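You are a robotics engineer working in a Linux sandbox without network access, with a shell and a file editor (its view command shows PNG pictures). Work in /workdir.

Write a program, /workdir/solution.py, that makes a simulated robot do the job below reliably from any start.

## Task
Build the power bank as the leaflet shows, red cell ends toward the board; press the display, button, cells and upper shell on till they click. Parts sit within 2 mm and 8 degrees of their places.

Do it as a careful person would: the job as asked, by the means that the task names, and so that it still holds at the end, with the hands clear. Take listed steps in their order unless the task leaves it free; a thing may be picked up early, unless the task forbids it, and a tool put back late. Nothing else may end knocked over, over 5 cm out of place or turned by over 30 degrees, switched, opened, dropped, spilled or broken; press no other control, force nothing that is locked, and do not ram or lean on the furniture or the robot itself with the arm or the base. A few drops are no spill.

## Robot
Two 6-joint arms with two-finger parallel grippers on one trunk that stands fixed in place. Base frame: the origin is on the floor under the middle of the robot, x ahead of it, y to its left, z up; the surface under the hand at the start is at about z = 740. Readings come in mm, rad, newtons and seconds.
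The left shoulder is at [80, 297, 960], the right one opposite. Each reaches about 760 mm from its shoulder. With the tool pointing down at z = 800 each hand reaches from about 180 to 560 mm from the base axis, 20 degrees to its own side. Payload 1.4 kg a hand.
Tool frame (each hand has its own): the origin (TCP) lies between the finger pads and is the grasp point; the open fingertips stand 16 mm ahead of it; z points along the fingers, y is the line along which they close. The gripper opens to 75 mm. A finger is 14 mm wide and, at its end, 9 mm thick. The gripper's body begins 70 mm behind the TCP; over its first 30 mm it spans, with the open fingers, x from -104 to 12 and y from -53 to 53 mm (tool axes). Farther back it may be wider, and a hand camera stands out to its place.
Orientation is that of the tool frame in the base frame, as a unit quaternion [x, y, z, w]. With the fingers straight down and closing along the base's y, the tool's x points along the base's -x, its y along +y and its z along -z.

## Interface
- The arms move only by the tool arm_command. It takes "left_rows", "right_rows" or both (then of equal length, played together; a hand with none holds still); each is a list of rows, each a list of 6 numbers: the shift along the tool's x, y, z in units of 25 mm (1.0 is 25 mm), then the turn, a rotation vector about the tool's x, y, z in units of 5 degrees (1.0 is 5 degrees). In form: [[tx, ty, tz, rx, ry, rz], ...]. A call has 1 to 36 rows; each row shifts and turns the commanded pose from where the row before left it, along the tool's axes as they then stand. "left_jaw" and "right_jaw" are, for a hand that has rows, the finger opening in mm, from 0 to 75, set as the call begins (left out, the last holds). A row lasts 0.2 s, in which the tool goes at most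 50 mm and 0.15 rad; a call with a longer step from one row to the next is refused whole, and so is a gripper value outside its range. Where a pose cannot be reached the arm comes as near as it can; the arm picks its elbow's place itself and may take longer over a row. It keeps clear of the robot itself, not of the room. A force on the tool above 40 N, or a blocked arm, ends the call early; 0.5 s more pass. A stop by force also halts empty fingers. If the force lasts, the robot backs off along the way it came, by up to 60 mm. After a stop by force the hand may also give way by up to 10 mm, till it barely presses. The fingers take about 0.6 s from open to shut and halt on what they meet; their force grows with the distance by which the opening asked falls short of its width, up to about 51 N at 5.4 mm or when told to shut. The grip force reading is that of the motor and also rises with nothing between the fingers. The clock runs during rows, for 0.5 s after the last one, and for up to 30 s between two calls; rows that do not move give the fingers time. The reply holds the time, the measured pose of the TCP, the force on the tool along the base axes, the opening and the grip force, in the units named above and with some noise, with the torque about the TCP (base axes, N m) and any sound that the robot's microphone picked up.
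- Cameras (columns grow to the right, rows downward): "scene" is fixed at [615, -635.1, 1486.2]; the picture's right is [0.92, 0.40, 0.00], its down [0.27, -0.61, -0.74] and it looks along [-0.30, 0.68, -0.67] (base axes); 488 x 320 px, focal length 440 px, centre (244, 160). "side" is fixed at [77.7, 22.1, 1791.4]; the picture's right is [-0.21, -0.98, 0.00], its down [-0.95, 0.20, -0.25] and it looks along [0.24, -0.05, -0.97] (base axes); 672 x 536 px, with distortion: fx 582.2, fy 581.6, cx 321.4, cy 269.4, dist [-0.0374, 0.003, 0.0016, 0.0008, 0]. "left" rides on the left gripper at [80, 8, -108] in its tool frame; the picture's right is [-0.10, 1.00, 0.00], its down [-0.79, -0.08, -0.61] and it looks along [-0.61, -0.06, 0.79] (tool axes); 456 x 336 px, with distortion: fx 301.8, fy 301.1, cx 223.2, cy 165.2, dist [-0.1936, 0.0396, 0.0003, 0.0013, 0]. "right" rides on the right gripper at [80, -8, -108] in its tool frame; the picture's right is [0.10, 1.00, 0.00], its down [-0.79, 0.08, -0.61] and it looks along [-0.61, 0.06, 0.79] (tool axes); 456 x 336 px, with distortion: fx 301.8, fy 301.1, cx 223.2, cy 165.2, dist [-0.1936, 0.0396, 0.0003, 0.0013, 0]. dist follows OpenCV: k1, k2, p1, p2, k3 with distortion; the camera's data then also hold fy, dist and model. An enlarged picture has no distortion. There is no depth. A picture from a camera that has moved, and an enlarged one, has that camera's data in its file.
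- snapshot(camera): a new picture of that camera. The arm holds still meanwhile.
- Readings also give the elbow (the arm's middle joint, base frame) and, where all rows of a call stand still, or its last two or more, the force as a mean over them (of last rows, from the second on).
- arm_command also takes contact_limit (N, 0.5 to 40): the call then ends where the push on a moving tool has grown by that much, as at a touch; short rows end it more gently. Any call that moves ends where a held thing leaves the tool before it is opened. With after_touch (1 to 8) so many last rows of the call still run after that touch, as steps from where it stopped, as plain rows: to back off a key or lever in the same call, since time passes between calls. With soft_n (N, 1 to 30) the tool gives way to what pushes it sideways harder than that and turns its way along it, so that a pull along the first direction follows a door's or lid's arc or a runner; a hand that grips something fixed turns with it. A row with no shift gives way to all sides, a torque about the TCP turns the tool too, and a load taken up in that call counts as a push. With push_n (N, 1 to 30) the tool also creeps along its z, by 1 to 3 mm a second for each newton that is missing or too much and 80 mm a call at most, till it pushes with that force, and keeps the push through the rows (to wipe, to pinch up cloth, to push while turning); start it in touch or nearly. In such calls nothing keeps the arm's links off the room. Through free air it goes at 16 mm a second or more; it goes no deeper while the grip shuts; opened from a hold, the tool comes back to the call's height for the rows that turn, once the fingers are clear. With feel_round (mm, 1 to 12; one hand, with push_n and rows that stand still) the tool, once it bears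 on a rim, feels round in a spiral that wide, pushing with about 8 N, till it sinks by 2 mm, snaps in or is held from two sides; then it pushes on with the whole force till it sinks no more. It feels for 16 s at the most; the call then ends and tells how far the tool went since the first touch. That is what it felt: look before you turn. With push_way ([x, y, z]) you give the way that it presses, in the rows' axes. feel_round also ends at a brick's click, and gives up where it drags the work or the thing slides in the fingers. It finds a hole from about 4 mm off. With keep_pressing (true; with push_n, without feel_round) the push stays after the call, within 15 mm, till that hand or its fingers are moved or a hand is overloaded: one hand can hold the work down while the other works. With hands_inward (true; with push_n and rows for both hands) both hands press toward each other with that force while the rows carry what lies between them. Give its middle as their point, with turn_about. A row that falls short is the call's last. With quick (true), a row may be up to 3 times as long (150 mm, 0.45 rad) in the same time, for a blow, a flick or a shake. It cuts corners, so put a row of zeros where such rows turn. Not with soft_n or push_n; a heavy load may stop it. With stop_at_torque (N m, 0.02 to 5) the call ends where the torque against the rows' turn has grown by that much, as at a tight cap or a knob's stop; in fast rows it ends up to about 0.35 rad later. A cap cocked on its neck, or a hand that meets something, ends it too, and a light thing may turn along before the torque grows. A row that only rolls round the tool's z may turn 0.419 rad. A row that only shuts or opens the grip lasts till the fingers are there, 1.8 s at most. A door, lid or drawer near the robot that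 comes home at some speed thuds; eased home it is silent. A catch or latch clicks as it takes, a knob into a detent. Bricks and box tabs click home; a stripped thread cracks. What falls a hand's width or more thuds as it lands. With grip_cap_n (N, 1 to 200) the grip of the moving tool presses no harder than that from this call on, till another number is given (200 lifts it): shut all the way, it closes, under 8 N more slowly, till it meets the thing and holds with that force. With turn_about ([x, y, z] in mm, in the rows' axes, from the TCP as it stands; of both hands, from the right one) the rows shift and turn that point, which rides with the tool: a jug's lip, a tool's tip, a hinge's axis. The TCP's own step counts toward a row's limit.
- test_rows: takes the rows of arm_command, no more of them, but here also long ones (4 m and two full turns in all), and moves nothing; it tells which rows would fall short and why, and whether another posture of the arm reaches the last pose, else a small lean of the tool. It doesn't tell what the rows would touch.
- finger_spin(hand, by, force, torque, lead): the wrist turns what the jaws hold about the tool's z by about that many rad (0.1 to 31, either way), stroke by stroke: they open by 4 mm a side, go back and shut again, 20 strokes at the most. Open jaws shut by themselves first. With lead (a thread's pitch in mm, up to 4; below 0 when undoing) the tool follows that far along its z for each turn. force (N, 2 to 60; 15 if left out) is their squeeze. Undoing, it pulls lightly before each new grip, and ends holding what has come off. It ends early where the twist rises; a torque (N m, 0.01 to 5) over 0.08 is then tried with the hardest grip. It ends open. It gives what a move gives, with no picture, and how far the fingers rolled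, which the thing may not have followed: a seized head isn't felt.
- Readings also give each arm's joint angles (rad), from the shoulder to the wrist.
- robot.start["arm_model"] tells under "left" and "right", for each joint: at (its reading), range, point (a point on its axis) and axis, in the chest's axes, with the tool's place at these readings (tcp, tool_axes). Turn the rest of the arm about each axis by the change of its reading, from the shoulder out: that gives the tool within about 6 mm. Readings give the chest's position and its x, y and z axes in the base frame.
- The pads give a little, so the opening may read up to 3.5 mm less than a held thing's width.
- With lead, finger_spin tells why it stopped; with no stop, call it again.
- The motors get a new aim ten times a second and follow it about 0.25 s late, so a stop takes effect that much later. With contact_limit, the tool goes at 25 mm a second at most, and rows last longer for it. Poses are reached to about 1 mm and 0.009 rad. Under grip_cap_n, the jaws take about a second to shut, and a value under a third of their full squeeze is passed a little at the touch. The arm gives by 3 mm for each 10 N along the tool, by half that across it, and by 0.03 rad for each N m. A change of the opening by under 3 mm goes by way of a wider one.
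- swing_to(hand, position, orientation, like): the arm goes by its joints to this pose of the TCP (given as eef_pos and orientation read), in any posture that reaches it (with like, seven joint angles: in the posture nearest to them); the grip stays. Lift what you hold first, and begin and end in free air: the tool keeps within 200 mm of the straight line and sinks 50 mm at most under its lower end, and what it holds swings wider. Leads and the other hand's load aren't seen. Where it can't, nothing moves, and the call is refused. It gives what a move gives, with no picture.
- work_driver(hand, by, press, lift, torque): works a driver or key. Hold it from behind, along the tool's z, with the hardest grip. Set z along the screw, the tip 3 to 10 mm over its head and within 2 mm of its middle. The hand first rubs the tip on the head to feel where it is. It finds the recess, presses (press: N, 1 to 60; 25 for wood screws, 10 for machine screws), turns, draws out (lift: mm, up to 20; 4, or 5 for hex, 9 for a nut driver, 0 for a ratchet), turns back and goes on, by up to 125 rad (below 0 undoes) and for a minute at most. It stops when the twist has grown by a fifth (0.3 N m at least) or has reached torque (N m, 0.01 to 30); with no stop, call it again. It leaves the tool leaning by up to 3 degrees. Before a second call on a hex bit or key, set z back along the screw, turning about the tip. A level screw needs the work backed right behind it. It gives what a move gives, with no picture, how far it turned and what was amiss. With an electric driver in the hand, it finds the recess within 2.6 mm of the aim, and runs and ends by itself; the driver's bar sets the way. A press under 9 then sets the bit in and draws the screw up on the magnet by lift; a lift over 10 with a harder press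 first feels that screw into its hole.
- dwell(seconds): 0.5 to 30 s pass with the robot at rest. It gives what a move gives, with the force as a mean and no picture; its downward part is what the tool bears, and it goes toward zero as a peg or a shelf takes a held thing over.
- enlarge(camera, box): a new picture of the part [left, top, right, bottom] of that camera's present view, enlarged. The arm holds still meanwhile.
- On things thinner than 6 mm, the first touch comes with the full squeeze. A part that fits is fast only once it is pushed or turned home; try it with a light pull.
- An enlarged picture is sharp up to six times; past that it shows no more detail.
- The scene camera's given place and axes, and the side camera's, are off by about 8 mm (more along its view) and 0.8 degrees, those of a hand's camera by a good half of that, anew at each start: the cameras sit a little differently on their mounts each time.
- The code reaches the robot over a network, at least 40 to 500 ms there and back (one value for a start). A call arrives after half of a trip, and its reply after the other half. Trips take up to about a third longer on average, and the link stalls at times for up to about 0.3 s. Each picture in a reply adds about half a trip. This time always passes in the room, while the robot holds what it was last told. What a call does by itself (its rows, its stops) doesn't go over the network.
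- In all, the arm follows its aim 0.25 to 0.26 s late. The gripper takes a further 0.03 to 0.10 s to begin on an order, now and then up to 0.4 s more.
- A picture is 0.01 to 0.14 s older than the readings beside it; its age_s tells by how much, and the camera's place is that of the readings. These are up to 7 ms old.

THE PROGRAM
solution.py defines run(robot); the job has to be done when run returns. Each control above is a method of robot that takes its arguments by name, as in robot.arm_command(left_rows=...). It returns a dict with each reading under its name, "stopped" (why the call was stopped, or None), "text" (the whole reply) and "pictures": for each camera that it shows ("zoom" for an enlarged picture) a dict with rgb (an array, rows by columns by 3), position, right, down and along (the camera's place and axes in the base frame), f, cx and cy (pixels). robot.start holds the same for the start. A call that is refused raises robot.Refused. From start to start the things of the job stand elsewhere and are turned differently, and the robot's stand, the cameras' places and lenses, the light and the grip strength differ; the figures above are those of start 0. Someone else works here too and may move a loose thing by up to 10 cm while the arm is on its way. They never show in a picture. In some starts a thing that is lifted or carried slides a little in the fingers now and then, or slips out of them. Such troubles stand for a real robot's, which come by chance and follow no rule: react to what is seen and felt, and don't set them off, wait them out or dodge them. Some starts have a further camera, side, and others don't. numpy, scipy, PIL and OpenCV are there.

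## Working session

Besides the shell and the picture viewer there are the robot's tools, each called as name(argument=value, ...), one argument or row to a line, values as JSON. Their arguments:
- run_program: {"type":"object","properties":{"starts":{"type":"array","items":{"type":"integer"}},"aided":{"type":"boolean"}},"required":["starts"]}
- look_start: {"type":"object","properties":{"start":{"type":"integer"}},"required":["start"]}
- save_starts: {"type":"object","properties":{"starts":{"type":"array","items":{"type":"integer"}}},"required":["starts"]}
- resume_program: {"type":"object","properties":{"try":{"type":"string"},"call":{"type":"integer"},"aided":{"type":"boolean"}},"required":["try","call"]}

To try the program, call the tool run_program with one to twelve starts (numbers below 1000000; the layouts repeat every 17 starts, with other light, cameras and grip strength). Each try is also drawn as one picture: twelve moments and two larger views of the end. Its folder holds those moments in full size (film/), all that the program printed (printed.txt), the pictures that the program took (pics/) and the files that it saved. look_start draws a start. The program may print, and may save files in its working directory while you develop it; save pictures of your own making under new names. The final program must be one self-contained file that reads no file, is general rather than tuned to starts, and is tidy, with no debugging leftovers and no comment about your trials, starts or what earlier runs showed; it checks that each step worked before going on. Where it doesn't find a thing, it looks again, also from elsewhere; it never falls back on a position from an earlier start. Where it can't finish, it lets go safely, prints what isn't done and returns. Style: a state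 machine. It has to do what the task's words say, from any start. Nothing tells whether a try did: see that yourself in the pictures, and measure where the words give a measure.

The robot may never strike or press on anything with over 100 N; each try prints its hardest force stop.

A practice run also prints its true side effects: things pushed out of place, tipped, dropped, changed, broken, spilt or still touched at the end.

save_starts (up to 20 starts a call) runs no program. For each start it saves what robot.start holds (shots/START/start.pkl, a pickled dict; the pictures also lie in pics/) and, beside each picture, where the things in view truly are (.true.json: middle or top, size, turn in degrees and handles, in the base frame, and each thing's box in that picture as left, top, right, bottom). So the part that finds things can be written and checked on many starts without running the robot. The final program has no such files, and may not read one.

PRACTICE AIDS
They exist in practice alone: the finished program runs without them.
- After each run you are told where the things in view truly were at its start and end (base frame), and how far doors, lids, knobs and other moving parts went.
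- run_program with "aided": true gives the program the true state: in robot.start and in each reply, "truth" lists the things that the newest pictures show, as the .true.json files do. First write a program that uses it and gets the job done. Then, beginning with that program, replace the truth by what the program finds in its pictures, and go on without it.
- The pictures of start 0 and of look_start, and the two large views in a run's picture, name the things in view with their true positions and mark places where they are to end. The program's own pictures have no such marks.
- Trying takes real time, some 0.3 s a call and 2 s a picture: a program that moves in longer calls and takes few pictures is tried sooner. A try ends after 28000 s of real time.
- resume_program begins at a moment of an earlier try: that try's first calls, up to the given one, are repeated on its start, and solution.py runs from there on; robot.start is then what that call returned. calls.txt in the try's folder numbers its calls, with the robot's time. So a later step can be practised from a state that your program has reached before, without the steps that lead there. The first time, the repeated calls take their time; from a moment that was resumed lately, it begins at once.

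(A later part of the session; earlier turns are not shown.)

```bash
cd /workdir && cat src/65_search.py src/70_room.py src/80_plan.py
```

```text
# ---------------------------------------------------------------------------
# Finding things
# ---------------------------------------------------------------------------

class Window:
    """A square grid of samples about a point of a picture, to compare a shape's colours with."""

    def __init__(self, picture, shape, point, others, margin, grain):
        self.picture, self.shape = picture, shape
        self.step = max(grain * picture.scale(point), 1.0)
        self.half, self.margin = (math.ceil(mm * picture.scale(point) / self.step) for mm in (1.2 * shape.reach, margin))
        offsets = self.step * np.arange(-self.half - self.margin, self.half + self.margin + 1)
        self.pixels = picture.project(point) + np.stack(np.meshgrid(offsets, offsets), -1)
        behind = picture.render(others, self.pixels.reshape(-1, 2))[1].reshape(self.pixels.shape[:2])
        self.visible = picture.holds(self.pixels) & (behind != UNKNOWN)
        self.bare = self.visible & (behind == BACKGROUND)
        other = np.maximum(picture.suits(behind, self.pixels), picture.suits(BACKGROUND, self.pixels)) + 0.01
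        self.gains = {}
        for colour in set(shape.colour) - {UNKNOWN}:
            own = picture.suits(colour, self.pixels)
            self.gains[colour] = np.float32(self.visible * (own - other) / (own + other))
        if HOLE in self.gains:
            self.gains[HOLE] = -self.gains[shape.colour[0]]

    def colours(self, T, pixels):
        return self.picture.render([(self.shape, T)], pixels.reshape(-1, 2))[1].reshape(pixels.shape[:2])

    def best_shift(self, T):
        """The shape's score where it fits best, and its pose moved there across the bench."""
        drawn = self.colours(T, self.pixels[self.margin:-self.margin, self.margin:-self.margin])
        scores = sum(cv2.matchTemplate(gain, np.float32(drawn == colour), cv2.TM_CCORR) for colour, gain in self.gains.items())
        moved = (np.unravel_index(scores.argmax(), scores.shape)[::-1] - np.full(2, self.margin)) * self.step
        middle = apply(T, self.shape.middle)
        there = self.picture.onto_plane(self.picture.project(middle) + moved, middle[2])[0]
        return float(scores.max()), pose(there - middle) @ T

    def likeness(self, T):
        """How well the colours in and about the shape suit it, up to 1, and the share of it that is in view."""
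        drawn = self.colours(T, self.pixels)
        inside = drawn != BACKGROUND
        rim = cv2.dilate(np.uint8(inside), np.ones((2 * self.margin + 1,) * 2)) > cv2.dilate(np.uint8(inside), np.ones((3, 3)))
        own = sum(gain[drawn == colour].sum() for colour, gain in self.gains.items())
        spill = (self.gains[self.shape.colour[0]][rim] > 0).sum()
        counted = (inside & self.visible & (drawn != UNKNOWN)).sum()
        return (own - spill) / (counted + spill + 1), (inside & self.visible).sum() / (inside.sum() + 1)


def likeness(picture, shape, T, others):
    return Window(picture, shape, apply(T, shape.middle), others, 4, shape.reach / 70).likeness(T)


@dataclass
class Match:
    fit: Fit
    likeness: float
    in_view: float

    def quality(self):
        return self.likeness + self.fit.support / 2

    def sure(self):
        return self.likeness > 0.45 and self.fit.support > 0.6 and self.fit.count >= 15 and self.in_view > 0.7


def recognise(picture, kind, shape, point, others):
    """Tries a shape in all the ways in which it can rest near a point of the bench; gives the best match."""
    window = Window(picture, shape, point + 8 * Z, others, shape.reach, shape.reach / 22)
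    guesses = []
    for face in kind.faces:
        yaws = np.arange(1 if kind.spin is not None and face[kind.spin] else 24) * 15 * DEG
        tries = [window.best_shift(kind.resting(face, point, yaw)) for yaw in yaws]
        guesses += [(score, T) for k, (score, T) in enumerate(tries)
                    if score >= max(tries[k - 1][0], tries[(k + 1) % len(tries)][0])]
    guesses.sort(key=lambda guess: -guess[0])
    matches = []
    for score, T in guesses[:4]:
        if score < 0.6 * guesses[0][0]:
            break
        middle = apply(T, shape.middle)
        near = Window(picture, shape, middle, others, shape.reach / 6, shape.reach / 35)
        turned = (pose(middle) @ turn(Z, yaw * DEG) @ pose(-middle) @ T for yaw in (0, -3, 3, -6, 6, -9, 9))
        T = max(map(near.best_shift, turned), key=lambda guess: guess[0])[1]
        tilt = 0.05 if shape.reach > 50 else 0.12
        fit = fit_shape(picture, shape, T, T, np.diag(np.square([5, 5, 5, tilt, tilt, tilt])), others)
        matches.append(Match(fit, *likeness(picture, shape, fit.T, others)))
    return max(matches, key=Match.quality, default=Match(Fit(SAME), -1, 0))


def patches(picture, kind, scene):
    """Points of the bench at which a patch of a kind's colour lies amid bench or mat, the largest first."""
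    own, ground, covered = picture.suits(kind.colour), picture.suits(BACKGROUND), picture.covered(scene, 5)
    mask = cv2.morphologyEx(np.uint8((own > 0.1) & (own > ground) & ~covered), cv2.MORPH_CLOSE, np.ones((3, 3)))
    _, _, sizes, centres = cv2.connectedComponentsWithStats(mask)
    reach, found = kind.shape.reach, []
    ring = (reach + 8) * np.array([(math.cos(a), math.sin(a), 0) for a in np.arange(24) * 15 * DEG])
    for (_, _, width, height, area), centre in zip(sizes[1:], centres[1:]):
        point = picture.onto_plane(centre, BENCH_TOP + 8)[0]
        scale = picture.scale(point)
        if area < max(5, (0.15 * reach * scale) ** 2) or max(width, height) > (3 * reach * kind.number + 10) * scale:
            continue
        around = picture.project(point + ring)
        u, v = np.int32(around[picture.holds(around)].T)
        if (ground[v, u] > 0.03).sum() > 0.35 * (~covered[v, u]).sum():
            found.append((-area, len(found), point - 8 * Z))
    return [point for _, _, point in sorted(found)]


def ground_under(picture, shape, T, others):
    """What a thing rests on, judged by the colours about its foot."""
    foot = apply(T, shape.corners) * (1, 1, 0)
    foot = cv2.convexHull(np.float32(foot[:, :2]))[:, 0]
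    rim = np.linspace(foot, np.roll(foot, 1, 0), 8).reshape(-1, 2)
    away = rim - rim.mean(0)
    rim += 4 * away / np.linalg.norm(away, axis=1, keepdims=True)
    pixels = picture.project(np.c_[rim, np.full(len(rim), BENCH_TOP)])
    owner = picture.render([(shape, T), *others], pixels)[2]
    free = picture.holds(pixels) & ((owner < 0) | (owner > len(FINGER_SHAPES) + 1))
    bench, mat = (picture.suits(colour, pixels[free]) for colour in (BENCH, MAT))
    bench, mat = (((a > b) & (a > 0.005)).sum() / (free.sum() + 0.1) for a, b in ((bench, mat), (mat, bench)))
    if bench + mat < 0.6:
        return Ground(5, 6, 0.25)
    return Ground() if mat < 0.03 and bench > 0.8 else Ground(MAT_THICKNESS * mat / (bench + mat), 1.3, 0.05)


class Finder:
    def __init__(self, world):
        self.world = world
        self.misses = []    # kinds and places at which a thing was looked for closely, in vain

    def adopt(self, arm, thing, picture, match):
        ground = ground_under(picture, self.world.whole_shape(thing), match.fit.T, self.world.scene(arm, thing))
        thing.put(match.fit.T)
        self.world.take_in(arm, thing, picture, match.fit)
        thing.rest(ground)

    def examine(self, arm, thing, point):
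        """Looks closely at a point of the bench, and takes a thing to be there if it surely shows."""
        shape = self.world.whole_shape(thing)
        for _ in range(2):
            picture = arm.picture([point + 8 * Z], 1.2 * shape.reach + 12)
            match = recognise(picture, thing.kind, shape, point, self.world.scene(arm, thing))
            middle = apply(match.fit.T, shape.middle)
            if match.likeness < 0.3 or picture.holds(picture.project(apply(match.fit.T, shape.points))).all():
                break
            point = np.r_[middle[:2], BENCH_TOP]
        misses = sum(kind is thing.kind and np.linalg.norm(middle - place) < 12 for kind, place in self.misses)
        found = match.sure() and misses < 2
        if found:
            self.adopt(arm, thing, picture, match)
        return found

    def in_view(self, arm, thing, picture):
        pixels = picture.project(apply(thing.pose(), thing.kind.shape.corners))
        return (picture.holds(pixels) & (picture.render(hand_shapes(arm), pixels)[2] < 0)).all()

    def spot(self, arm, picture):
        """Goes through a wide picture: measures the loose things known to be in it, and seeks the missing ones."""
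        for kind in KINDS:
            for thing in self.world.loose(kind):
                picture.eye = arm.eye()
                if thing.known and thing.carrier is None and self.in_view(arm, thing, picture):
                    thing.known = self.world.see(arm, thing)
        for kind in KINDS:
            tried = []
            while missing := [thing for thing in self.world.loose(kind) if not thing.known]:
                picture.eye = arm.eye()
                points = [point for point in patches(picture, kind, self.world.scene(arm))
                          if all(np.linalg.norm(point - old) > 0.6 * kind.shape.reach for old in tried)]
                if not points or len(tried) >= 5 + kind.number:
                    break
                tried.append(points[0])
                self.examine(arm, missing[0], points[0])

    def confirm(self, arm, thing):
        """Looks at a thing from near by; tells whether it lies as was thought, and else learns how it does."""
        shape, point = self.world.whole_shape(thing), np.r_[thing.middle()[:2], BENCH_TOP]
        picture = arm.picture(thing.points(), 14)
        seen = self.world.measure(arm, thing, picture, 10)
        others = self.world.scene(arm, thing)
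        match = recognise(picture, thing.kind, shape, point, others)
        if match.sure() and not (seen and match.likeness < likeness(picture, shape, thing.pose(), others)[0] + 0.06):
            self.adopt(arm, thing, picture, match)
            return False
        if not seen:
            self.lose(arm, thing)
        return seen

    def lose(self, arm, thing):
        """Notes that a thing is not where it was, and looks round for it."""
        self.misses.append((thing.kind, thing.middle()))
        thing.hand_to(None)
        thing.known = False
        self.spot(arm, arm.picture())


# ---------------------------------------------------------------------------
# The room about the hands: a map of heights
# ---------------------------------------------------------------------------

GRID = 2.0
MAP_X, MAP_Y = np.arange(0, 900, GRID), np.arange(-640, 640, GRID)
MAP_CELLS = np.stack(np.meshgrid(MAP_X, MAP_Y, indexing="ij"), -1)
BEAM_FRONT, BEAM_TOP = 168.0, 835.0


def cells_of(points):
    rows = np.clip(((points[..., 0] - MAP_X[0]) / GRID + 0.5).astype(np.int32), 0, len(MAP_X) - 1)
    return rows, np.clip(((points[..., 1] - MAP_Y[0]) / GRID + 0.5).astype(np.int32), 0, len(MAP_Y) - 1)


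def disc(radius):
    return cv2.getStructuringElement(cv2.MORPH_ELLIPSE, (2 * round(radius / GRID) + 1,) * 2)


def finger_points(width):
    """Points on both fingers' faces, close together at the tips."""
    points = []
    for z in (16, 12, 8, 3, -4, -12, -24, -38, -52):
        back, thick = -4.5 - 0.9 * (16 - z), np.interp(z, (-66, -12, 16), (31, 7.7, 3.1))
        for x in np.linspace(back, 6.5, 4 if z > 0 else 5):
            points += [(x, sign * (width / 2 + y), z) for sign in (1, -1) for y in (0, thick)]
    return np.array(points)


BODY_POINTS = np.array([(x, y, z) for z in (-70, -100, -170) for x in np.linspace(-104, 12, 6)
                        for y in np.linspace(-53, 53, 5) if z == -70 or x in (-104, 12) or abs(y) == 53])
CAMERA_POINTS = np.vstack([apply(camera_mount(sign), box(0, both(21), both(21), (-24, 3))[1]) for sign in (1, -1)])


class Room:
    """Where the hand cameras have seen bare bench or mat. All else beyond the bench's near edge counts as tall."""

    def __init__(self):
        self.views, self.drawn = [], False
        self.bench = np.zeros(MAP_CELLS.shape[:2], bool)
        self.ground = np.full(MAP_CELLS.shape[:2], BENCH_TOP, np.float32)
        self.inside = np.full(MAP_CELLS.shape[:2], -100, np.float32)

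    def add(self, arm, picture):
        """Keeps a picture, with the readings from which its camera's pose follows."""
        hidden = picture.covered(hand_shapes(arm), 9)
        label = np.select([hidden, picture.suits(BENCH) > 0.1, picture.suits(MAT) > 0.1, picture.tone[..., 0] > -0.6],
                          [0, 1, 2, 3], 4)
        self.views.append((arm, arm.joints, picture, np.uint8(label)))

    def draw(self):
        cells = np.dstack([MAP_CELLS, np.full(MAP_CELLS.shape[:2], BENCH_TOP)])
        seen = np.zeros((5, *MAP_CELLS.shape[:2]), bool)
        for arm, joints, picture, label in self.views:
            picture.eye = tool_at(joints + arm.bend(joints), arm.sign) @ arm.mount.value
            found = cv2.remap(label, np.float32(picture.project(cells)), None, cv2.INTER_NEAREST)
            seen |= found == np.arange(5)[:, None, None]
        bench, mat = (cv2.morphologyEx(np.uint8(mask), cv2.MORPH_OPEN, disc(8)) for mask in seen[1:3])
        count, labels, sizes, _ = cv2.connectedComponentsWithStats(cv2.morphologyEx(mat, cv2.MORPH_CLOSE, disc(16)))
        mat = np.zeros_like(mat)
        if count > 1:
            largest = np.argwhere(labels == 1 + sizes[1:, cv2.CC_STAT_AREA].argmax())
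            cv2.fillConvexPoly(mat, cv2.convexHull(np.int32(largest[:, ::-1])), 1)
        free = cv2.morphologyEx(bench | mat, cv2.MORPH_CLOSE, disc(44)) > 0
        shares = np.linspace(0.3, 1, 40)[:, None, None, None]
        behind = free[cells_of(MAP_CELLS * shares)].any(0)
        tall = cv2.morphologyEx(np.uint8(~free & (behind | seen[3])), cv2.MORPH_OPEN, disc(16))
        self.inside = GRID * (cv2.distanceTransform(tall, cv2.DIST_L2, 5) - cv2.distanceTransform(1 - tall, cv2.DIST_L2, 5))
        self.drawn = True
        self.bench = (cv2.erode(bench, disc(8)) > 0) & (cv2.dilate(mat, disc(8)) == 0)
        self.ground = np.float32(BENCH_TOP + MAT_THICKNESS * cv2.erode(mat, disc(6)))


class Clearance:
    """Rates hand poses against the room and some things in it."""

    def __init__(self, room, things):
        self.room = room
        tops, solids = np.zeros_like(room.ground), []
        for thing in things:
            T = thing.pose()
            solids += [apply(T, points) for _, points in thing.kind.solids]
        for points in sorted(solids, key=lambda points: points[:, 2].max()):
            cv2.fillConvexPoly(tops, cv2.convexHull(np.stack(cells_of(points)[::-1], -1)), points[:, 2].max())
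        self.near, self.wide = (cv2.dilate(tops, disc(radius)) for radius in (2, 12))
        self.wide = np.maximum(self.wide, room.ground)

    def reach_cost(self, arm, poses):
        """Low where the arm has room to move about these poses, endless where it cannot take them."""
        joints = joints_for(poses, arm.sign)
        readings = joints - arm.offsets.value
        spare = np.minimum(readings - JOINT_LOW, JOINT_HIGH - readings).min(-1)
        possible = (spare > 0) & (joints[..., 2] > JOINT_LOW[2]) & (poses[..., 1, 3] * arm.sign > -140)
        return np.where(possible, np.clip(1 - spare / 0.2, 0, 1) ** 2, np.inf)

    def body_cost(self, poses, load=np.zeros((0, 3))):
        """The cost of how near the gripper's body, its camera and a load come to the bench, the robot and tall things.

        Tall things may lean back, as a card that stands there does, so a high point may reach over them at a price.
        """
        points = np.vstack([CAMERA_POINTS, BODY_POINTS, load]) @ poses[:, :3, :3].transpose(0, 2, 1) + poses[:, None, :3, 3]
        where, height = cells_of(points), points[..., 2] - BENCH_TOP
        inside = self.room.inside[where]
        low = (points[..., 2] - self.wide[where])[:, :points.shape[1] - len(load)].min(1)
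        fouls = np.maximum((inside - 0.33 * height + 8).max(1), 1 - low)
        front = np.where((np.arange(points.shape[1]) < len(CAMERA_POINTS)) & (points[..., 2] > BEAM_TOP), 110, BEAM_FRONT)
        fouls = np.maximum(fouls, (front - points[..., 0]).max(1))
        return np.where(fouls > 0, 50 + fouls, 0) + np.clip(inside.max(1) + 25, 0, None) / 15

    def finger_cost(self, poses, width):
        """The cost of how near the fingers come to other things while they open from this width."""
        cost = 0.0
        for opening, price in ((width + 3, 6.0), (width + 8, 3.0), (width + 16, 0.5)):
            points = finger_points(min(opening, OPEN)) @ poses[:, :3, :3].transpose(0, 2, 1) + poses[:, None, :3, 3]
            cost = cost + price * (points[..., 2] < self.near[cells_of(points)] + 2).any(1)
        return cost

    def cost(self, arm, poses, width):
        cost = self.reach_cost(arm, poses) + self.reach_cost(arm, shift(z=50) @ poses) + 2 * (1 + poses[:, 2, 2])
        some = np.flatnonzero(np.isfinite(cost))
        for part in np.array_split(some, 1 + len(some) // 2000):
            cost[part] += self.body_cost(poses[part]) + self.finger_cost(poses[part], width)
        return cost


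# ---------------------------------------------------------------------------
# Planning: which hand takes a part how, and whether it must be set down on the way
# ---------------------------------------------------------------------------

LEAN_IN, LEAN_OUT = -38 * DEG, 45 * DEG
TIP_CORNERS = np.array([(-4.5, 0, 16), (6.5, 0, 16)])
CARRY_HEIGHT = BENCH_TOP + 45
HOME = np.array([300.0, 0.0])
AWKWARD, HOPELESS = 8.0, 100.0


def workable(poses, width, floor):
    """Hand poses with their lean limited and their fingertips kept off the floor, and what that costs."""
    lean = np.arctan2(-poses[:, 2, 0], -poses[:, 2, 2])
    excess = lean - np.clip(lean, LEAN_IN, LEAN_OUT)
    upright = np.tile(np.eye(4), (len(poses), 1, 1))
    upright[:, :3, :3] = Rotation.from_rotvec(np.outer(excess, Y)).as_matrix()
    poses = poses @ shift(*FINGERTIP) @ upright @ shift(*-FINGERTIP)
    lowest = (poses[:, 2, :3] @ TIP_CORNERS.T).min(1) + poses[:, 2, 3] - np.abs(poses[:, 2, 1]) * (width / 2 + 6)
    rise = np.clip(floor + 0.8 - lowest, 0, None)
    poses[:, 2, 3] += rise
    fine = (np.abs(excess) < 12 * DEG) & (np.abs(poses[:, 2, 1]) < 0.4) & (rise < 6)
    return poses, np.where(fine, rise / 6 + 3 * np.abs(excess), np.inf)


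@dataclass
class Move:
    thing: Thing
    arm: Arm
    grasp: Grasp
    turn: np.ndarray        # the turn of the part, leaving it alike, that goes with the grasp
    aside: np.ndarray       # where to set it down if it does not go into the shell
    direct: bool
    cost: float


class Planner:
    def __init__(self, world, room):
        self.world, self.room = world, room
        self.grudges = Counter()

    def clearance(self, *without):
        return Clearance(self.room, [thing for thing in self.world.things if thing.known and thing not in without
                                     and thing.carrier not in (*without, *self.world.arms)])

    def grasp_costs(self, clearance, kind, rests):
        """For each pose of a part at rest, each arm and each grasp: the cost of that hand pose."""
        floors = np.array([apply(T, kind.shape.points)[:, 2].min() for T in rests])
        costs = np.full((len(rests), 2, len(kind.grasps)), np.inf)
        for number, grasp in enumerate(kind.grasps):
            poses, cost = workable(rests @ grasp.G, grasp.width, floors)
            some = np.flatnonzero(np.isfinite(cost))
            for side, arm in enumerate(self.world.arms if len(some) else ()):
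                costs[some, side, number] = 1 + grasp.cost + cost[some] + clearance.cost(arm, poses[some], grasp.width)
        return costs

    def seat_costs(self, clearance, kind, seats):
        """As grasp_costs, for putting a part into its seat."""
        costs = np.full((len(seats), 2, len(kind.grasps)), np.inf)
        for number, grasp in enumerate(kind.grasps):
            for side, arm in enumerate(self.world.arms if grasp.fits else ()):
                costs[:, side, number] = 1 + clearance.cost(arm, seats @ grasp.G, grasp.width)
        return costs

    def resting_places(self, clearance, kind, faces):
        """Poses in which a part could be set down on bare bench, at places spread about the middle."""
        bare = self.room.bench & (clearance.wide <= BENCH_TOP)
        spots = np.array([(x, y, BENCH_TOP) for x in range(240, 521, 20) for y in range(-300, 321, 20)])
        edge = np.linspace(kind.shape.corners, kind.shape.corners[::-1], 15).reshape(-1, 3)
        edge = np.vstack([edge, kind.shape.points])
        places = []
        for face, yaw in itertools.product(faces, np.arange(12) * 30 * DEG):
            T = kind.resting(face, (0, 0, 0), yaw)
            fits = spots[bare[cells_of(spots[:, None] + apply(T, edge))].all(1)]
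            for wish in itertools.product((290, 370, 440), (-200, -70, 70, 200)):
                if len(fits):
                    places.append(pose(fits[np.linalg.norm(fits[:, :2] - wish, axis=1).argmin()]) @ T)
        return np.unique(np.reshape(places, (-1, 4, 4)), axis=0)

    def can_seat(self, arm, hand, width):
        """Whether an arm can take this pose over the shell."""
        loads = self.world.riders(arm)
        return self.clearance(self.world.shell, *loads).cost(arm, hand[None], width)[0] < AWKWARD + 12

    def shell_costs(self, poses, steps):
        """For poses of the lower shell: the cost of the hardest of these steps."""
        clearance = Clearance(self.room, [])
        return np.max([self.seat_costs(clearance, kind, poses @ seat).min((1, 2)) for kind, seat in steps], 0)

    def plan(self, things, steps):
        """The first move on the cheapest way to bring one of these parts into the seat of the first step.

        For the lower shell: to a place at which all the steps can be done.
        """
        kind, shell = things[0].kind, self.world.shell
        upright = all(kind.face_down(thing.pose()) is kind.faces[0] for thing in things)
        clearance = self.clearance(*things[:1] if len(things) == 1 else ())
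        places = self.resting_places(clearance, kind, kind.faces[:1] if upright else kind.faces)
        costs = self.grasp_costs(clearance, kind, places) + 1
        if kind is LOWER:
            finish, resting = np.full(costs.shape[1:], np.inf), 10 * self.shell_costs(places, steps)
        else:
            finish = self.seat_costs(self.clearance(shell, *things), kind, (shell.pose() @ steps[0][1])[None])[0]
            resting = np.full(len(places), np.inf)
        for _ in range(4):
            onward = costs + resting[:, None, None]
            held = np.minimum(finish, onward.min(0, initial=np.inf))
            resting = np.minimum(resting, (costs + held).min((1, 2)))
        moves = []
        for thing in things:
            picks = self.grasp_costs(self.clearance(thing), kind, thing.pose() @ np.array(kind.turns))
            grudges = [[self.grudges[thing, arm, grasp] for grasp in kind.grasps] for arm in self.world.arms]
            total = picks + held + grudges
            alike, side, number = np.unravel_index(total.argmin(), total.shape)
            ways = onward[:, side, number]
            moves.append(Move(thing, self.world.arms[side], kind.grasps[number], kind.turns[alike],
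                              places[ways.argmin()] if np.isfinite(ways).any() else thing.pose() @ kind.turns[alike],
                              bool(finish[side, number] <= held[side, number]), total.min()))
        return min(moves, key=lambda move: move.cost)

    def route(self, arm, goal):
        """Poses from where a hand is to a goal: up, across by the joints, and down, bowed away from tall things."""
        start, clearance = arm.pose(), self.clearance()
        load = np.vstack([TIP_CORNERS, *(apply(thing.node.value, thing.kind.shape.corners)
                                         for thing in self.world.riders(arm))])
        first, last = joints_for(start, arm.sign), joints_for(goal, arm.sign)
        shares = np.linspace(0, 1, 2 + int(np.abs((last - first) * (18, 14, 12, 10, 9, 9)).max()))
        level = np.array([tool_at(first + share * (last - first), arm.sign) for share in shares])
        lowest = (level[:, 2, :3] @ np.vstack([load, CAMERA_POINTS, BODY_POINTS]).T).min(1)
        level[:, 2, 3] = np.maximum(start[2, 3] + shares * (goal[2, 3] - start[2, 3]), CARRY_HEIGHT - lowest)
        bow = np.sqrt(np.sin(math.pi * shares).clip(0))
        homeward = HOME - level[:, :2, 3]
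        homeward /= np.maximum(np.linalg.norm(homeward, axis=1, keepdims=True), 100)
        routes = []
        for pull, lift in itertools.product((0, 50, 110), (0, 60)):
            path = level.copy()
            path[:, :3, 3] += bow[:, None] * np.c_[pull * homeward, np.full(len(path), lift)]
            cost = clearance.body_cost(path, load) + np.minimum(clearance.reach_cost(arm, path), 3)
            routes.append((cost.max() + cost.mean() + (pull + lift) / 100, len(routes), path))
        path = [start]
        for T in [*min(routes)[2], goal]:
            path += between(path[-1], T)
        return path[1:]
```

```bash
cd /workdir && cat src/90_job.py; cat dev/params.py dev/kinds_dev.py dev/hooks.py dev/build.py
```

```text
# ---------------------------------------------------------------------------
# The job, as a state machine: each state is a method that returns the next one
# ---------------------------------------------------------------------------

GRIP_FORCE = 20.0
HOVER = 7.0
SEAT_TOLERANCE = 1.5
PARK = (235, 290, 1020)
# Rounds of poses from which the left hand looks over the bench: position, yaw and lean. The right hand mirrors them.
SURVEYS = ((((260, 170, 1000), 0, -6), ((390, 170, 1000), 0, 0), ((465, 150, 1000), 0, 16)),
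           (((290, 40, 970), -25, -8), ((270, 280, 970), 15, -8), ((410, 270, 980), 10, 6), ((430, 30, 980), -20, 8)),
           (((300, 150, 930), 30, 0), ((330, 300, 950), -20, 0), ((420, 140, 950), 25, 10), ((340, 0, 930), -45, 0)))
# Where a part does not go in, it is tried so many mm off along the tool's x and y.
NUDGES = ((0, 0), (0, 0), (1, 0), (-1, 0), (0, 0.8), (0, -0.8), (2, 0), (-2, 0))


class Dropped(Exception):
    """The part has left the fingers."""


class Job:
    def __init__(self, robot):
        self.robot, self.world, self.room = robot, World(robot), Room()
        self.finder, self.planner = Finder(self.world), Planner(self.world, self.room)
        self.shell, self.seated = self.world.shell, self.world.seated
        self.busy = None        # the arm that is out over the bench
        self.move = None
        self.tries = Counter()
        self.trouble = None

    def run(self):
        state = self.start
        while state is not None:
            try:
                state = state()
            except (Blocked, Dropped, self.robot.Refused) as trouble:
                print(f"Interrupted: {trouble}")
                stops = self.count("stop")
                state = self.recover if stops < 12 else self.stop("the arms are stopped again and again") if stops < 15 else None

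    # -- Helpers --------------------------------------------------------------

    def count(self, what):
        """Counts a try of something in the present step; gives the number of tries before it."""
        self.tries[len(self.seated), what] += 1
        return self.tries[len(self.seated), what] - 1

    def stop(self, reason):
        self.trouble = reason
        return self.finish

    def holding(self):
        return self.move is not None and self.move.thing.carrier is self.move.arm

    def missing(self):
        """The kinds that the present step needs and of which none is known to be anywhere."""
        return [kind for kind in (LOWER, STEPS[len(self.seated)][0]) if not any(t.known for t in self.world.loose(kind))]

    def seat(self, height=0.0):
        return self.shell.pose() @ shift(z=height) @ STEPS[len(self.seated)][1]

    def hand_for(self, T):
        """The pose of the hand that holds its part at T."""
        return T @ inv(self.move.thing.node.value)

    def grip_pose(self, clear=None):
        """The hand's pose for the planned grasp, or over it with the fingertips so far clear of the part."""
        thing, grasp = self.move.thing, self.move.grasp
        heights = thing.points()[:, 2]
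        T = workable((thing.pose() @ grasp.G)[None], grasp.width, heights.min())[0][0]
        return T if clear is None else shift(z=heights.max() + clear - apply(T, TIP_CORNERS)[:, 2].min()) @ T

    def park(self):
        if self.busy is not None:
            self.travel(self.busy, hand_pose(np.multiply(PARK, (1, self.busy.sign, 1))))
        self.busy = None

    def travel(self, arm, goal, width=None):
        if self.busy is not arm:
            self.park()
        self.busy = arm
        path = [arm.aim(T) for T in self.planner.route(arm, goal)]
        arm.send(path + path[-1:], **({} if width is None else {arm.side + "_jaw": float(min(width, OPEN))}))

    def align(self, wanted, look, points, tolerance):
        """Settles the hand on the pose wanted() till, after look(), these points of the hand are near enough."""
        arm = self.move.arm
        for attempt in range(12):
            arm.settle(wanted())
            if not look():
                return False
            error = np.linalg.norm((apply(arm.pose(), points) - apply(wanted(), points))[:, :2], axis=1).max()
            note("align", attempt, error, twist(inv(wanted()) @ arm.pose()))
            arm.retrim(1.0 if error > 3 else max(1 / (1 + 0.7 * attempt), 0.35))
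            if error < tolerance * (1 + attempt / 6):
                return True
        return False

    def see_load(self):
        """Feels and looks whether the part is still held as it was; tells whether it can go into the shell so."""
        thing, arm, grasp = self.move.thing, self.move.arm, self.move.grasp
        if arm.width < grasp.width - 3.5:
            raise Dropped(f"the {thing.kind.name} slipped out")
        if not (self.world.see(arm, thing) or self.world.see(arm, thing, 16)):
            return False
        slid = apply(inv(thing.node.value), FINGERTIP) - apply(grasp.G, FINGERTIP)
        note("in hand", slid, rotvec(thing.node.value @ grasp.G) / DEG)
        return slid[2] > -2.5 and np.abs(slid).max() < 5 and np.linalg.norm(rotvec(thing.node.value @ grasp.G)) < 0.3

    def see_seat(self):
        around = apply(self.seat(), box(0, both(32), both(32), (0, 10))[1])
        return self.world.see(self.move.arm, self.shell, 4, None if self.move.thing.kind is UPPER else around)

    def let_go(self, play):
        thing, arm = self.move.thing, self.move.arm
        arm.jaws(arm.width + 1 + 2 * play)
        thing.hand_to(None)
        thing.loosen(2, 0.1, 1)
        self.rise()

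    def rise(self):
        """Lifts the empty fingers straight out, then opens them to clear the view."""
        arm = self.move.arm
        arm.move_down(-24, 4)
        arm.jaws(OPEN)

    def shun(self):
        """Makes the next plan prefer another grasp or hand."""
        self.planner.grudges[self.move.thing, self.move.arm, self.move.grasp] += 1.5
        return self.choose

    # -- States ---------------------------------------------------------------

    def start(self):
        for arm in self.world.arms:
            self.busy = arm
            arm.swing(hand_pose(np.multiply(PARK, (1, arm.sign, 1))))
        self.busy = None
        return self.survey

    def survey(self):
        """Looks over the whole bench; later, only till what is missing has been found."""
        first = not self.room.drawn
        number = 0 if first else self.count("survey")
        if number > 2 * len(SURVEYS):
            return self.stop(f"the {self.missing()[0].name} was not found")
        for arm in sorted(self.world.arms, key=lambda arm: arm is not self.busy):
            for position, yaw, lean in SURVEYS[number % len(SURVEYS)]:
                view = hand_pose(np.multiply(position, (1, arm.sign, 1)), yaw * arm.sign * DEG, lean * DEG)
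                if first or self.missing() and self.planner.clearance().cost(arm, view[None], OPEN)[0] < HOPELESS / 2:
                    self.travel(arm, view, None if self.world.riders(arm) else OPEN)
                    picture = arm.picture()
                    if not arm.knows_fingers and not self.world.riders(arm):
                        self.world.find_fingers(arm, picture)
                        tips = apply(arm.pose(), box(0, (0, 6), both(42), (-14, 16))[1])
                        arm.knows_fingers = self.world.find_fingers(arm, arm.picture(tips, 3))
                    self.room.add(arm, picture)
                    self.finder.spot(arm, picture)
        self.room.draw()
        return self.choose

    def choose(self):
        steps = STEPS[len(self.seated):]
        if not steps:
            return self.finish
        if self.missing() or not self.room.drawn:
            return self.survey
        if self.holding():
            return self.carry
        kind = steps[0][0]
        if self.count("plan") > 20:
            return self.stop(f"the {kind.name} did not go in")
        if self.planner.shell_costs(self.shell.pose()[None], steps)[0] > AWKWARD and self.count("shift") < 5:
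            kind = LOWER
        things = [thing for thing in self.world.loose(kind) if thing.known]
        inside = [thing for thing in things if (np.abs(apply(inv(self.shell.pose()), thing.middle())) < (98, 30, 60)).all()]
        self.move = self.planner.plan(inside or things, steps)
        note("MOVE", kind.name, self.move.arm.side, kind.grasps.index(self.move.grasp), self.move.direct, self.move.cost)
        if self.move.cost > HOPELESS:
            return self.stop(f"the {kind.name} is out of reach")
        thing = self.move.thing
        self.world.belief.assign(thing.node, lambda: thing.node.value @ self.move.turn)
        return self.approach

    def approach(self):
        thing, arm, planned = self.move.thing, self.move.arm, self.grip_pose()
        self.travel(arm, self.grip_pose(40), self.move.grasp.width + 36)
        if not self.finder.confirm(arm, thing):
            return self.shun if self.count("doubt") else self.choose
        return self.grip if distance(planned, self.grip_pose()) < 10 else self.choose

    def grip(self):
        thing, arm, grasp = self.move.thing, self.move.arm, self.move.grasp
        if not self.align(lambda: self.grip_pose(HOVER), lambda: self.world.see(arm, thing), [FINGERTIP], 1.2):
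            return self.shun
        arm.jaws(grasp.width + 9)
        left = arm.lower_to(self.grip_pose()[2, 3])
        note("at grip", twist(inv(self.grip_pose()) @ arm.pose()))
        if left < 3:
            arm.jaws(0, GRIP_FORCE)
        note("width", arm.width)
        if abs(arm.width + 1 - grasp.width) > 2.5:
            arm.jaws(max(grasp.width, arm.width) + 9)
            thing.loosen(3, 0.15, 0.5)
            self.rise()
            return self.shun
        thing.hand_to(arm)
        across = np.abs(grasp.G[:3, 1])
        self.world.belief.loosen(thing.node, np.r_[0.4 + 3 * across, 0.15 - 0.13 * across])

        def off_centre():
            D = thing.node.value @ grasp.G
            return np.array([apply(D, FINGERTIP)[1], D[1, 0], D[1, 2]])

        self.world.belief.observe(off_centre, np.diag(np.array([0.15, 0.008, 0.015]) ** -2))
        arm.move_down(-30, 5)
        return self.carry

    def carry(self):
        """Brings the part over its seat, if it can go in as it is held."""
        thing, arm = self.move.thing, self.move.arm
        if not (self.see_load() and self.move.direct and self.count("carry") < 12
                and self.planner.can_seat(arm, self.hand_for(self.seat()), self.move.grasp.width)):
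            return self.set_aside
        self.travel(arm, self.hand_for(self.seat(thing.kind.entry + 35)) @ shift(y=40 * (thing.kind is UPPER)))
        if not self.world.see(arm, self.shell, 10):
            self.finder.lose(arm, self.shell)
            return self.choose
        return self.insert

    def set_aside(self):
        """Sets the part down on bare bench, to take it anew."""
        thing, arm, place = self.move.thing, self.move.arm, self.move.aside

        def down(height=0.0):
            T = workable(self.hand_for(place)[None], self.move.grasp.width, BENCH_TOP)[0][0]
            points = np.vstack([apply(thing.node.value, thing.kind.shape.points), TIP_CORNERS])
            return shift(z=BENCH_TOP + height - apply(T, points)[:, 2].min()) @ T

        self.travel(arm, down(40))
        self.see_load()
        arm.settle(down(14))
        arm.retrim()
        arm.lower_to(down(-1)[2, 3])
        self.let_go(6)
        if self.trouble:
            return self.finish
        thing.rest(Ground())
        if self.finder.confirm(arm, thing):
            note("set aside", twist(inv(place) @ thing.pose()))
        return self.choose

    def insert(self):
        thing, arm, kind = self.move.thing, self.move.arm, self.move.thing.kind
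        nudge = shift(*NUDGES[self.tries[len(self.seated), "miss"] % len(NUDGES)])
        corners = apply(thing.node.value, kind.shape.corners)

        def over(aside=0.0):
            return self.hand_for(self.seat(kind.entry + HOVER)) @ nudge @ shift(y=aside)

        def look():
            return self.see_load() and self.see_seat()

        if kind is UPPER:
            # It hides the lower shell, so the hand lines up beside it and goes the rest of the way by its readings.
            aligned = self.align(lambda: over(32), look, corners, 2.5) and self.align(over, self.see_load, corners, 0.8)
        else:
            aligned = self.align(over, look, corners, 0.55)
        if not aligned:
            return self.carry
        arm.clicked = False
        left = arm.lower_to(self.hand_for(self.seat(kind.release))[2, 3])
        note("down", left, twist(inv(self.seat()) @ thing.pose()), arm.push, arm.clicked)
        if kind.click and not kind.release:
            arm.press(min(kind.click, 15), self.hand_for(self.seat(-3))[2, 3])
            note("pressed", twist(inv(self.seat()) @ thing.pose()), arm.clicked)
        if not arm.clicked and apply(inv(self.seat(kind.release)), thing.pose()[:3, 3])[2] > 2.5:
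            arm.move_down(-kind.entry - HOVER, 4)
            return self.set_aside if self.count("miss") % 5 == 4 else self.insert
        self.let_go(kind.play)
        return self.inspect

    def inspect(self):
        thing, arm, kind = self.move.thing, self.move.arm, self.move.thing.kind
        seat = STEPS[len(self.seated)][1]
        error = self.world.seat_error(arm, thing, seat) if kind is not UPPER else 0.0
        note("INSPECT", kind.name, error, twist(inv(seat) @ thing.node.value), arm.clicked)
        if arm.clicked if kind.click else error < SEAT_TOLERANCE:
            thing.put(seat, self.shell, np.zeros(6))
            self.seated[len(self.seated)] = thing
            return self.choose
        if error < 6 and self.count("press") % 3 < 2:
            return self.press
        thing.hand_to(None)
        if error == math.inf:
            self.finder.lose(arm, thing)
        return self.choose

    def press(self):
        """Presses on the part with the fingertips."""
        thing, arm, kind = self.move.thing, self.move.arm, self.move.thing.kind
        top = np.array([*apply(self.move.grasp.G, FINGERTIP)[:2], kind.shape.high[2]])
        T = self.seat() @ pose(top, self.move.grasp.G[:3, :3]) @ shift(*-FINGERTIP)
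        proud = max(apply(thing.pose(), top)[2] - apply(self.seat(), top)[2], 0)
        arm.jaws(6 if kind in (CELL, UPPER) else 1)
        self.align(lambda: shift(z=proud + HOVER) @ T, lambda: True, [FINGERTIP], 1.0)
        arm.lower_to(T[2, 3] + 1)
        arm.press(kind.click or 7, T[2, 3] - 4)
        note("fingertips", twist(inv(T) @ arm.pose()), arm.clicked)
        self.rise()
        return self.inspect

    def recover(self):
        arm = self.busy
        if arm is not None:
            dropped = self.holding() and self.move.arm is arm and arm.width < self.move.grasp.width - 3.5
            if dropped:
                self.move.thing.hand_to(None)
            arm.back_off()
            if dropped:
                arm.jaws(OPEN)
                self.finder.lose(arm, self.move.thing)
            elif self.move is not None:
                self.move.direct = False
                self.shun()
        return self.finish if self.trouble else self.choose

    def finish(self):
        if self.holding():
            return self.set_aside
        self.park()
        if self.trouble:
            left = ", ".join(kind.name for kind, _ in STEPS[len(self.seated):])
            print(f"Not done, as {self.trouble}. Still to be fitted: {left}.")
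        else:
            print("The power bank is built.")


def run(robot):
    Job(robot).run()
# parametrised models, for measuring
def m_lower(p):
    S=[rounded(WHITE,both(p['L']),both(p['W']),(0,p['rim']),p['cr'],top=p['rt'],bottom=p['rb'])]
    fl=p['floor']
    # the tray: floor slab plus walls, so that the inside is open
    S=[rounded(WHITE,both(p['L']),both(p['W']),(0,fl),p['cr'],bottom=p['rb'])]
    full=rounded(WHITE,both(p['L']),both(p['W']),(fl-0.5,p['rim']),p['cr'],top=p['rt'])[1]
    wi,li=p['wi'],p['li']
    for s in(-1,1):
        a=full[full[:,1]*s>0].copy();a[:,1]=s*np.maximum(a[:,1]*s,wi);S.append((WHITE,a))
        a=full[full[:,0]*s>0].copy();a[:,0]=s*np.maximum(a[:,0]*s,li);S.append((WHITE,a))
        S.append(roofed(WHITE,both(p['lo']),(s*wi,s*p['wo']),(fl,p['lip']),both(p['lo']),(s*p['wr0'],s*p['wr1']),p['rise']))
        for e in(-1,1):
            S.append(roofed(WHITE,(s*li,s*p['lo']),(e*p['notch'],e*p['wo']),(fl,p['lip']),(s*p['lr0'],s*p['lr1']),(e*p['notch'],e*p['wo']),p['rise']))
    S.append(rounded(UNKNOWN,both(p['L']+.05),both(p['W']+.05),(-.05,fl-.1),p['cr'],bottom=p['rb']))
    skin=rounded(UNKNOWN,both(p['L']+.05),both(p['W']+.05),(fl-.5,p['rim']-1),p['cr'])[1]
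    for s in(-1,1):
        a=skin[skin[:,1]*s>0].copy();a[:,1]=s*np.maximum(a[:,1]*s,wi+1);S.append((UNKNOWN,a))
        a=skin[skin[:,0]*s>0].copy();a[:,0]=s*np.maximum(a[:,0]*s,li+1);S.append((UNKNOWN,a))
    for c in(p['ra'],p['rb_']):
        S.append(roofed(WHITE,(c-p['rw'],c+p['rw']),both(wi),(fl,p['rib']),(c-.2,c+.2),both(wi),2))
    for x in((p['ra'],p['slot']-p['sw']),(p['slot']+p['sw'],p['rb_'])):
        S.append(roofed(WHITE,x,both(p['cw']),(fl,p['mid']),x,both(.15),1.5))
    S.append(box(WHITE,(p['rb_'],li),both(wi),(fl,5)))
    for s in(-1,1):
        S.append(box(WHITE,(-li,p['ra']),(s*14.6,s*wi),(fl,10)))
        S.append(lathe(WHITE,[(5,1.8),(8,1.8),(10,.5)],(84.5,s*15),sides=8))
    for s in(-1,1):
        y=s*p['my']
        for x in(p['m0'],p['m0']+p['pitch']): S.append(box(BLACK,(x-p['mw'],x+p['mw']),(y-p['ml'],y+p['ml']),(fl,fl+.05)))
        for x in(p['p0'],p['p0']+p['pitch']):
            S.append(box(RED,(x-p['pw'],x+p['pw']),(y-p['pl'],y+p['pl']),(fl,fl+.05)))
            S.append(box(RED,(x-p['pl'],x+p['pl']),(y-p['pw'],y+p['pw']),(fl,fl+.05)))
    return S
def m_torch(p):
    return [rounded(YELLOW,both(p['a']),both(p['b']),(0,p['h']),p['r'],top=p['t'],bottom=p['t']),
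            box(WHITE,(-p['a']-.05,p['wx']),both(p['wy']),(p['wz'],p['h']+.05))]
def m_bar(p):
    return [rounded(BLACK,both(p['a']),both(p['b']),(0,p['h']),p['r'],top=p['t'],bottom=p['t'])]+[box(METAL,both(p['pa']),(s*p['y0'],s*p['y1']),(p['z0'],p['z1'])) for s in(-1,1)]
def m_display(p):
    return [rounded(BLACK,both(p['a']),both(p['b']),(0,p['h']),p['r'],top=p['t'],bottom=p['t2']),box(BLUE,both(p['sa']),both(p['sb']),(p['h']-1,p['h']+p['up']))]
def m_button(p):
    return [lathe(RED,[(0,p['r']-p['cb']),(p['cb'],p['r']),(p['h']-p['c'],p['r']),(p['h'],p['r']-p['c'])])]
def m_cell(p):
    r,c=p['r'],p['c']
    return [lathe(PURPLE,[(-p['l'],r-c),(-p['l']+c,r),(p['band'],r)],axis=0),lathe(RED,[(p['band'],r),(p['l1']-c,r),(p['l1'],r-c)],axis=0),
            lathe(METAL,[(-p['l']-.1,p['m0']),(-p['l']+1,p['m0'])],axis=0,sides=16),lathe(METAL,[(p['l1']-1,p['m1']),(p['l1']+.1,p['m1'])],axis=0,sides=16)]
def m_board(p):
    t=p['t']
    S=[box(GREEN,both(p['a']),both(p['b']),(0,t)),box(METAL,(p['u0'],p['u1']),both(p['uy']),(t,p['uz'])),
       roofed(BLACK,(p['hx']-p['ha'],p['hx']+p['ha']),(p['hy']-p['hb'],p['hy']+p['hb']),(t,p['hz']),(p['hx']-p['ha']+p['hc'],p['hx']+p['ha']-p['hc']),(p['hy']-p['hb']+p['hc'],p['hy']+p['hb']-p['hc']),p['hr']),
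       box(METAL,(p['sx']-p['sa'],p['sx']+p['sa']),(p['sy']-p['sa'],p['sy']+p['sa']),(t,p['sz'])),
       lathe(BLACK,[(p['sz'],p['sr']),(p['st']-p['sc'],p['sr']),(p['st'],p['sr2'])],(p['sx'],p['sy']),sides=10),
       box(UNKNOWN,(p['u1']-1,p['u1']+.05),both(p['uy']-.5),(t+.5,p['uz']-.5))]
    for s in(-1,1): S.append(box(UNKNOWN,(p['ox']-p['oa'],p['ox']+p['oa']),(s*p['oy']-p['oa'],s*p['oy']+p['oa']),(t-1,t+.05)))
    return S
def m_upper(p):
    h=p['h']
    return [rounded(GREY,both(p['L']),both(p['W']),(0,h),p['cr'],top=p['t'],bottom=p['b']),
            lathe(HOLE,[(h-1,p['r']),(h+.05,p['r'])],(p['ox'],p['oy']),sides=20),
            box(HOLE,(p['wx']-p['wa'],p['wx']+p['wa']),(p['wy']-p['wb'],p['wy']+p['wb']),(h-1,h+.05))]
P={'lower':dict(L=94,W=24.5,rim=8,cr=4,rt=.3,rb=.8,floor=2,wi=20.9,li=90.4,wo=22.7,lo=92.3,lip=12.5,wr0=21.5,wr1=22.1,lr0=91,lr1=91.7,rise=1.5,notch=7.7,ra=-79.4,rb_=61,rw=1.2,rib=15,slot=-9.4,sw=3,cw=1,mid=12,my=11.1,m0=-69.2,p0=-23.2,pitch=71.8,mw=1.5,ml=5.5,pw=1.65,pl=6),
'torch':dict(a=4.5,b=14,h=17,r=.7,t=.5,wx=0,wy=6.7,wz=3.5),
'bar':dict(a=2.4,b=20.5,h=16,r=.4,t=.3,pa=2.55,y0=4.5,y1=17.5,z0=2,z1=16.1),
'display':dict(a=5.5,b=11,h=14,r=.7,t=.4,t2=.4,sa=4.3,sb=9.8,up=.1),
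'button':dict(r=4.5,h=15,c=.9,cb=.5),
'cell':dict(r=9.1,c=.6,l=32.5,l1=32.3,band=20.5,m0=7,m1=6.5),
'board':dict(a=13.5,b=20,t=1.6,u0=0,u1=13.5,uy=7,uz=8,hx=-7.5,hy=-7.5,ha=2.2,hb=8,hz=5.5,hc=.6,hr=1,sx=-7.5,sy=13,sa=3.3,sz=4,sr=1.8,sr2=1,st=8,sc=1.2,ox=8,oy=15,oa=2.3),
'upper':dict(L=94,W=24.5,h=16,cr=4,t=.6,b=.3,r=5.8,ox=69.3,oy=13,wx=69.3,wy=-7.5,wa=4.6,wb=10)}
MK=dict(lower=m_lower,torch=m_torch,bar=m_bar,display=m_display,button=m_button,cell=m_cell,board=m_board,upper=m_upper)
NAMES={'white lower shell':'lower','black contact bar':'bar','yellow torch module':'torch','green charger board':'board','blue charge display':'display','red button cap':'button','purple cell':'cell','grey upper shell':'upper'}
def m_fingers(p,w):
    S=[]
    def fx(z): return p['f0']+(p['f1']-p['f0'])*(16-z)/78
    def bx(z): return p['b0']+(p['b1']-p['b0'])*(16-z)/66
    for s in(-1,1):
        def sec(z,y0,y1,inset=0,grow=0): return [(x,s*(w/2+y),z) for x,y in[(fx(z)+grow,y0),(fx(z)-inset+grow,y1),(bx(z)-grow,y0),(bx(z)+2-grow,y1)]]
        S.append((FINGER,np.array(sec(p['zp'],0,p['tp'])+sec(p['zq'],0,p['tp']+1)+sec(p['zk'],p['rq'],p['tp']+2))))
        S.append((FINGER,np.array(sec(16,p['n0'],p['n1'],.3)+sec(p['zn'],p['tp']-.1,p['t0'],.6)+sec(p['zk'],p['tp']+1,p['tk'],.6))))
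        S.append((UNKNOWN,np.array(sec(p['zk']+1.5,0,p['tk']+.5,0,.5)+sec(-66,0,31,0,2))))
    return S
P['fingers']=dict(f0=6.5,f1=9,b0=-5.2,b1=-54,zp=14.8,tp=1.2,n0=1.6,n1=2.6,zn=15,t0=3.16,zk=-11.5,tk=7.7,zq=-2,rq=1)
def _solids(n): return MK[n](P[n])
LOWER_SOLIDS, TORCH_SOLIDS, BAR_SOLIDS, BOARD_SOLIDS = map(_solids, ('lower', 'torch', 'bar', 'board'))
DISPLAY_SOLIDS, BUTTON_SOLIDS, CELL_SOLIDS, UPPER_SOLIDS = map(_solids, ('display', 'button', 'cell', 'upper'))
def finger_solids(width): return m_fingers(P['fingers'], width)
# ---- development hooks ----
import pickle, time, os, traceback
NAMES={'white lower shell':LOWER,'black contact bar':BAR,'yellow torch module':TORCH,'green charger board':BOARD,'blue charge display':DISPLAY,'red button cap':BUTTON,'purple cell':CELL,'grey upper shell':UPPER}
DEV=dict(calls=0,n=0,truth=[],log=[],replies=[],t0=time.time());NOTES=open('notes.txt','w')
def note(*a):
    def f(x):
        if isinstance(x,np.ndarray) and x.shape==(6,): return '[%.1f %.1f %.1f | %.1f %.1f %.1f]'%(*x[:3],*x[3:]/DEG)
        if isinstance(x,np.ndarray): return str(np.round(x,1).tolist())
        return '%.2f'%x if isinstance(x,float) else str(x)
    NOTES.write('%d %s\n'%(DEV['calls'],' '.join(map(f,a))));NOTES.flush()
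class Proxy:
    def __init__(s,robot): s.robot=robot;s.start=robot.start;s.Refused=robot.Refused;DEV['truth']=robot.start.get('truth',[])
    def __getattr__(s,name):
        def call(**k):
            try: r=getattr(s.robot,name)(**k)
            except s.Refused as e:
                DEV['calls']+=1;DEV['replies'].append(('refused',k,str(e)));note('REFUSED',name,str(e)[:200]);raise
            DEV['calls']+=1
            DEV['replies'].append((name,k,dict(r,pictures={c:{a:b for a,b in p.items() if a!='rgb'} for c,p in r.get('pictures',{}).items()})))
            if r.get('truth'):DEV['truth']=r['truth']
            extra=[l for l in r['text'].split('\n') if l and not l.startswith(('left_','right_','time_s','chest','left joints','right joints','truth'))]
            if extra and name!='enlarge' or any('heard' in l for l in extra):note('REPLY',r.get('stopped'),[l[:150] for l in extra])
            return r
        return call
def overlay(pic,items,others=(),text=''):
    im=np.clip(pic.rgb,0,255).astype('u1')
    for shape,T in items:
        o=find_outline(pic,shape,T,others)
        if not len(o.points): continue
        off,cl=find_edges(pic,o,3)
        for p,a,c in zip(o.pixels,off,cl):
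            cv2.circle(im,tuple(int(round(v*16)) for v in p),12,(0,255,0) if abs(a)<1.3 and c>.15 else (255,0,255),-1,cv2.LINE_AA,4)
    cv2.putText(im,text,(4,14),0,0.5,(255,255,0),1)
    return im
def save_overlay(picture,shape,T,others,name,text):
    DEV['n']+=1;cv2.imwrite('m%03d_%d_%s.jpg'%(DEV['calls'],DEV['n'],name[:3]),overlay(picture,[(shape,T)],others,'%d %s %s'%(DEV['calls'],name,text))[...,::-1])
def record(world,arm,thing,picture,fit,ok,what):
    DEV['log'].append(dict(call=DEV['calls'],what=what,kind=thing.kind.name,ok=ok,support=fit.support,side=arm.side,balance=arm.balance,f=picture.f,centre=picture.centre,eye=picture.eye,T=fit.T,width=arm.width,hand=arm.pose(),me=world.things.index(thing),
        seated=[world.things.index(t) for t in world.seated.values()],
        things=[(t.kind.name,t.pose(),'arm' if isinstance(t.carrier,Arm) else 'shell' if t.carrier else None) if t.known else None for t in world.things]))
_fit=fit_shape
def fit_shape(picture,shape,T,prior,spread,others=(),*a,**k):
    f=_fit(picture,shape,T,prior,spread,others,*a,**k);DEV['fit']=(f,shape,others,prior);DEV['fits']=DEV.get('fits',[])[-3:]+[f];return f
_take=World.take_in
def take_in(self,arm,thing,picture,fit):
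    f,shape,others,prior=DEV['fit']
    save_overlay(picture,shape,fit.T,others,thing.kind.name,'%.2f %d'%(fit.support,fit.count));record(self,arm,thing,picture,fit,True,'take')
    note('  see',thing.kind.name,fit.support,fit.count,twist(inv(prior)@fit.T))
    _take(self,arm,thing,picture,fit)
World.take_in=take_in
_measure=World.measure
def measure(self,arm,thing,picture,*a,**k):
    ok=_measure(self,arm,thing,picture,*a,**k)
    if not ok:
        f,shape,others,prior=DEV['fit'];f=max(DEV['fits'][-2:],key=lambda f:f.support)
        save_overlay(picture,shape,f.T,others,thing.kind.name,'FAIL %.2f %d'%(f.support,f.count));record(self,arm,thing,picture,f,False,'measure')
        note('UNSEEN',thing.kind.name,f.support,f.count,twist(inv(prior)@f.T))
    return ok
World.measure=measure
_rec=recognise
def recognise(picture,kind,shape,point,others):
    m=_rec(picture,kind,shape,point,others)
    note('  rec',kind.name,m.sure(),float(m.likeness),m.fit.support,m.fit.count,float(m.in_view),apply(m.fit.T,shape.middle),kind.face_down(m.fit.T))
    if not m.sure() and m.likeness>-1: save_overlay(picture,shape,m.fit.T,others,kind.name,'NO %.2f %.2f'%(m.likeness,m.fit.support))
    return m
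_choose=Job.choose
def choose(self):
    if not self.tries:
        for t in self.world.things: note('THING',t.kind.name,*((t.middle(),heading(t.pose()[:3,0])/DEG,t.kind.face_down(t.pose())) if t.known else ['MISSING']))
        if DEV.get('survey_only'): return None
    return _choose(self)
Job.choose=choose
def run(robot):
    job=Job(Proxy(robot));DEV['job']=job
    try: job.run()
    except Exception: note(traceback.format_exc());print('CRASH',traceback.format_exc()[-300:])
    finally:
        for a in job.world.arms: note(a.side,'offsets',(a.offsets.value*1000).round().tolist(),'sag',a.sag.value*1000)
        note('real time',time.time()-DEV['t0']);pickle.dump(DEV['log'],open('log.pkl','wb'));pickle.dump((robot.start,DEV['replies']),open('replies.pkl','wb'))
"""build.py [extra files]: src + dev models + extras -> solution.py"""
import glob,sys,json,os
def source(extras=()):
    out=''
    for f in sorted(glob.glob('/workdir/src/*.py')):
        if f.endswith('23_kinds.py') and not os.path.exists('/workdir/src/22_models.py'):
            out+=open('/workdir/dev/params.py').read()+'\nfor _k,_v in %r.items(): P[_k].update({a:b for a,b in _v.items() if a in P[_k]})\n'%json.load(open('/workdir/dev/P.json'))+open('/workdir/dev/kinds_dev.py').read()
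        out+=open(f).read()
    for f in extras: out+='\n'+open(f).read()
    return out
if __name__=='__main__':
    s=source(sys.argv[1:]).rstrip('\n')+'\n';compile(s,'solution.py','exec');open('/workdir/solution.py','w').write(s)
```

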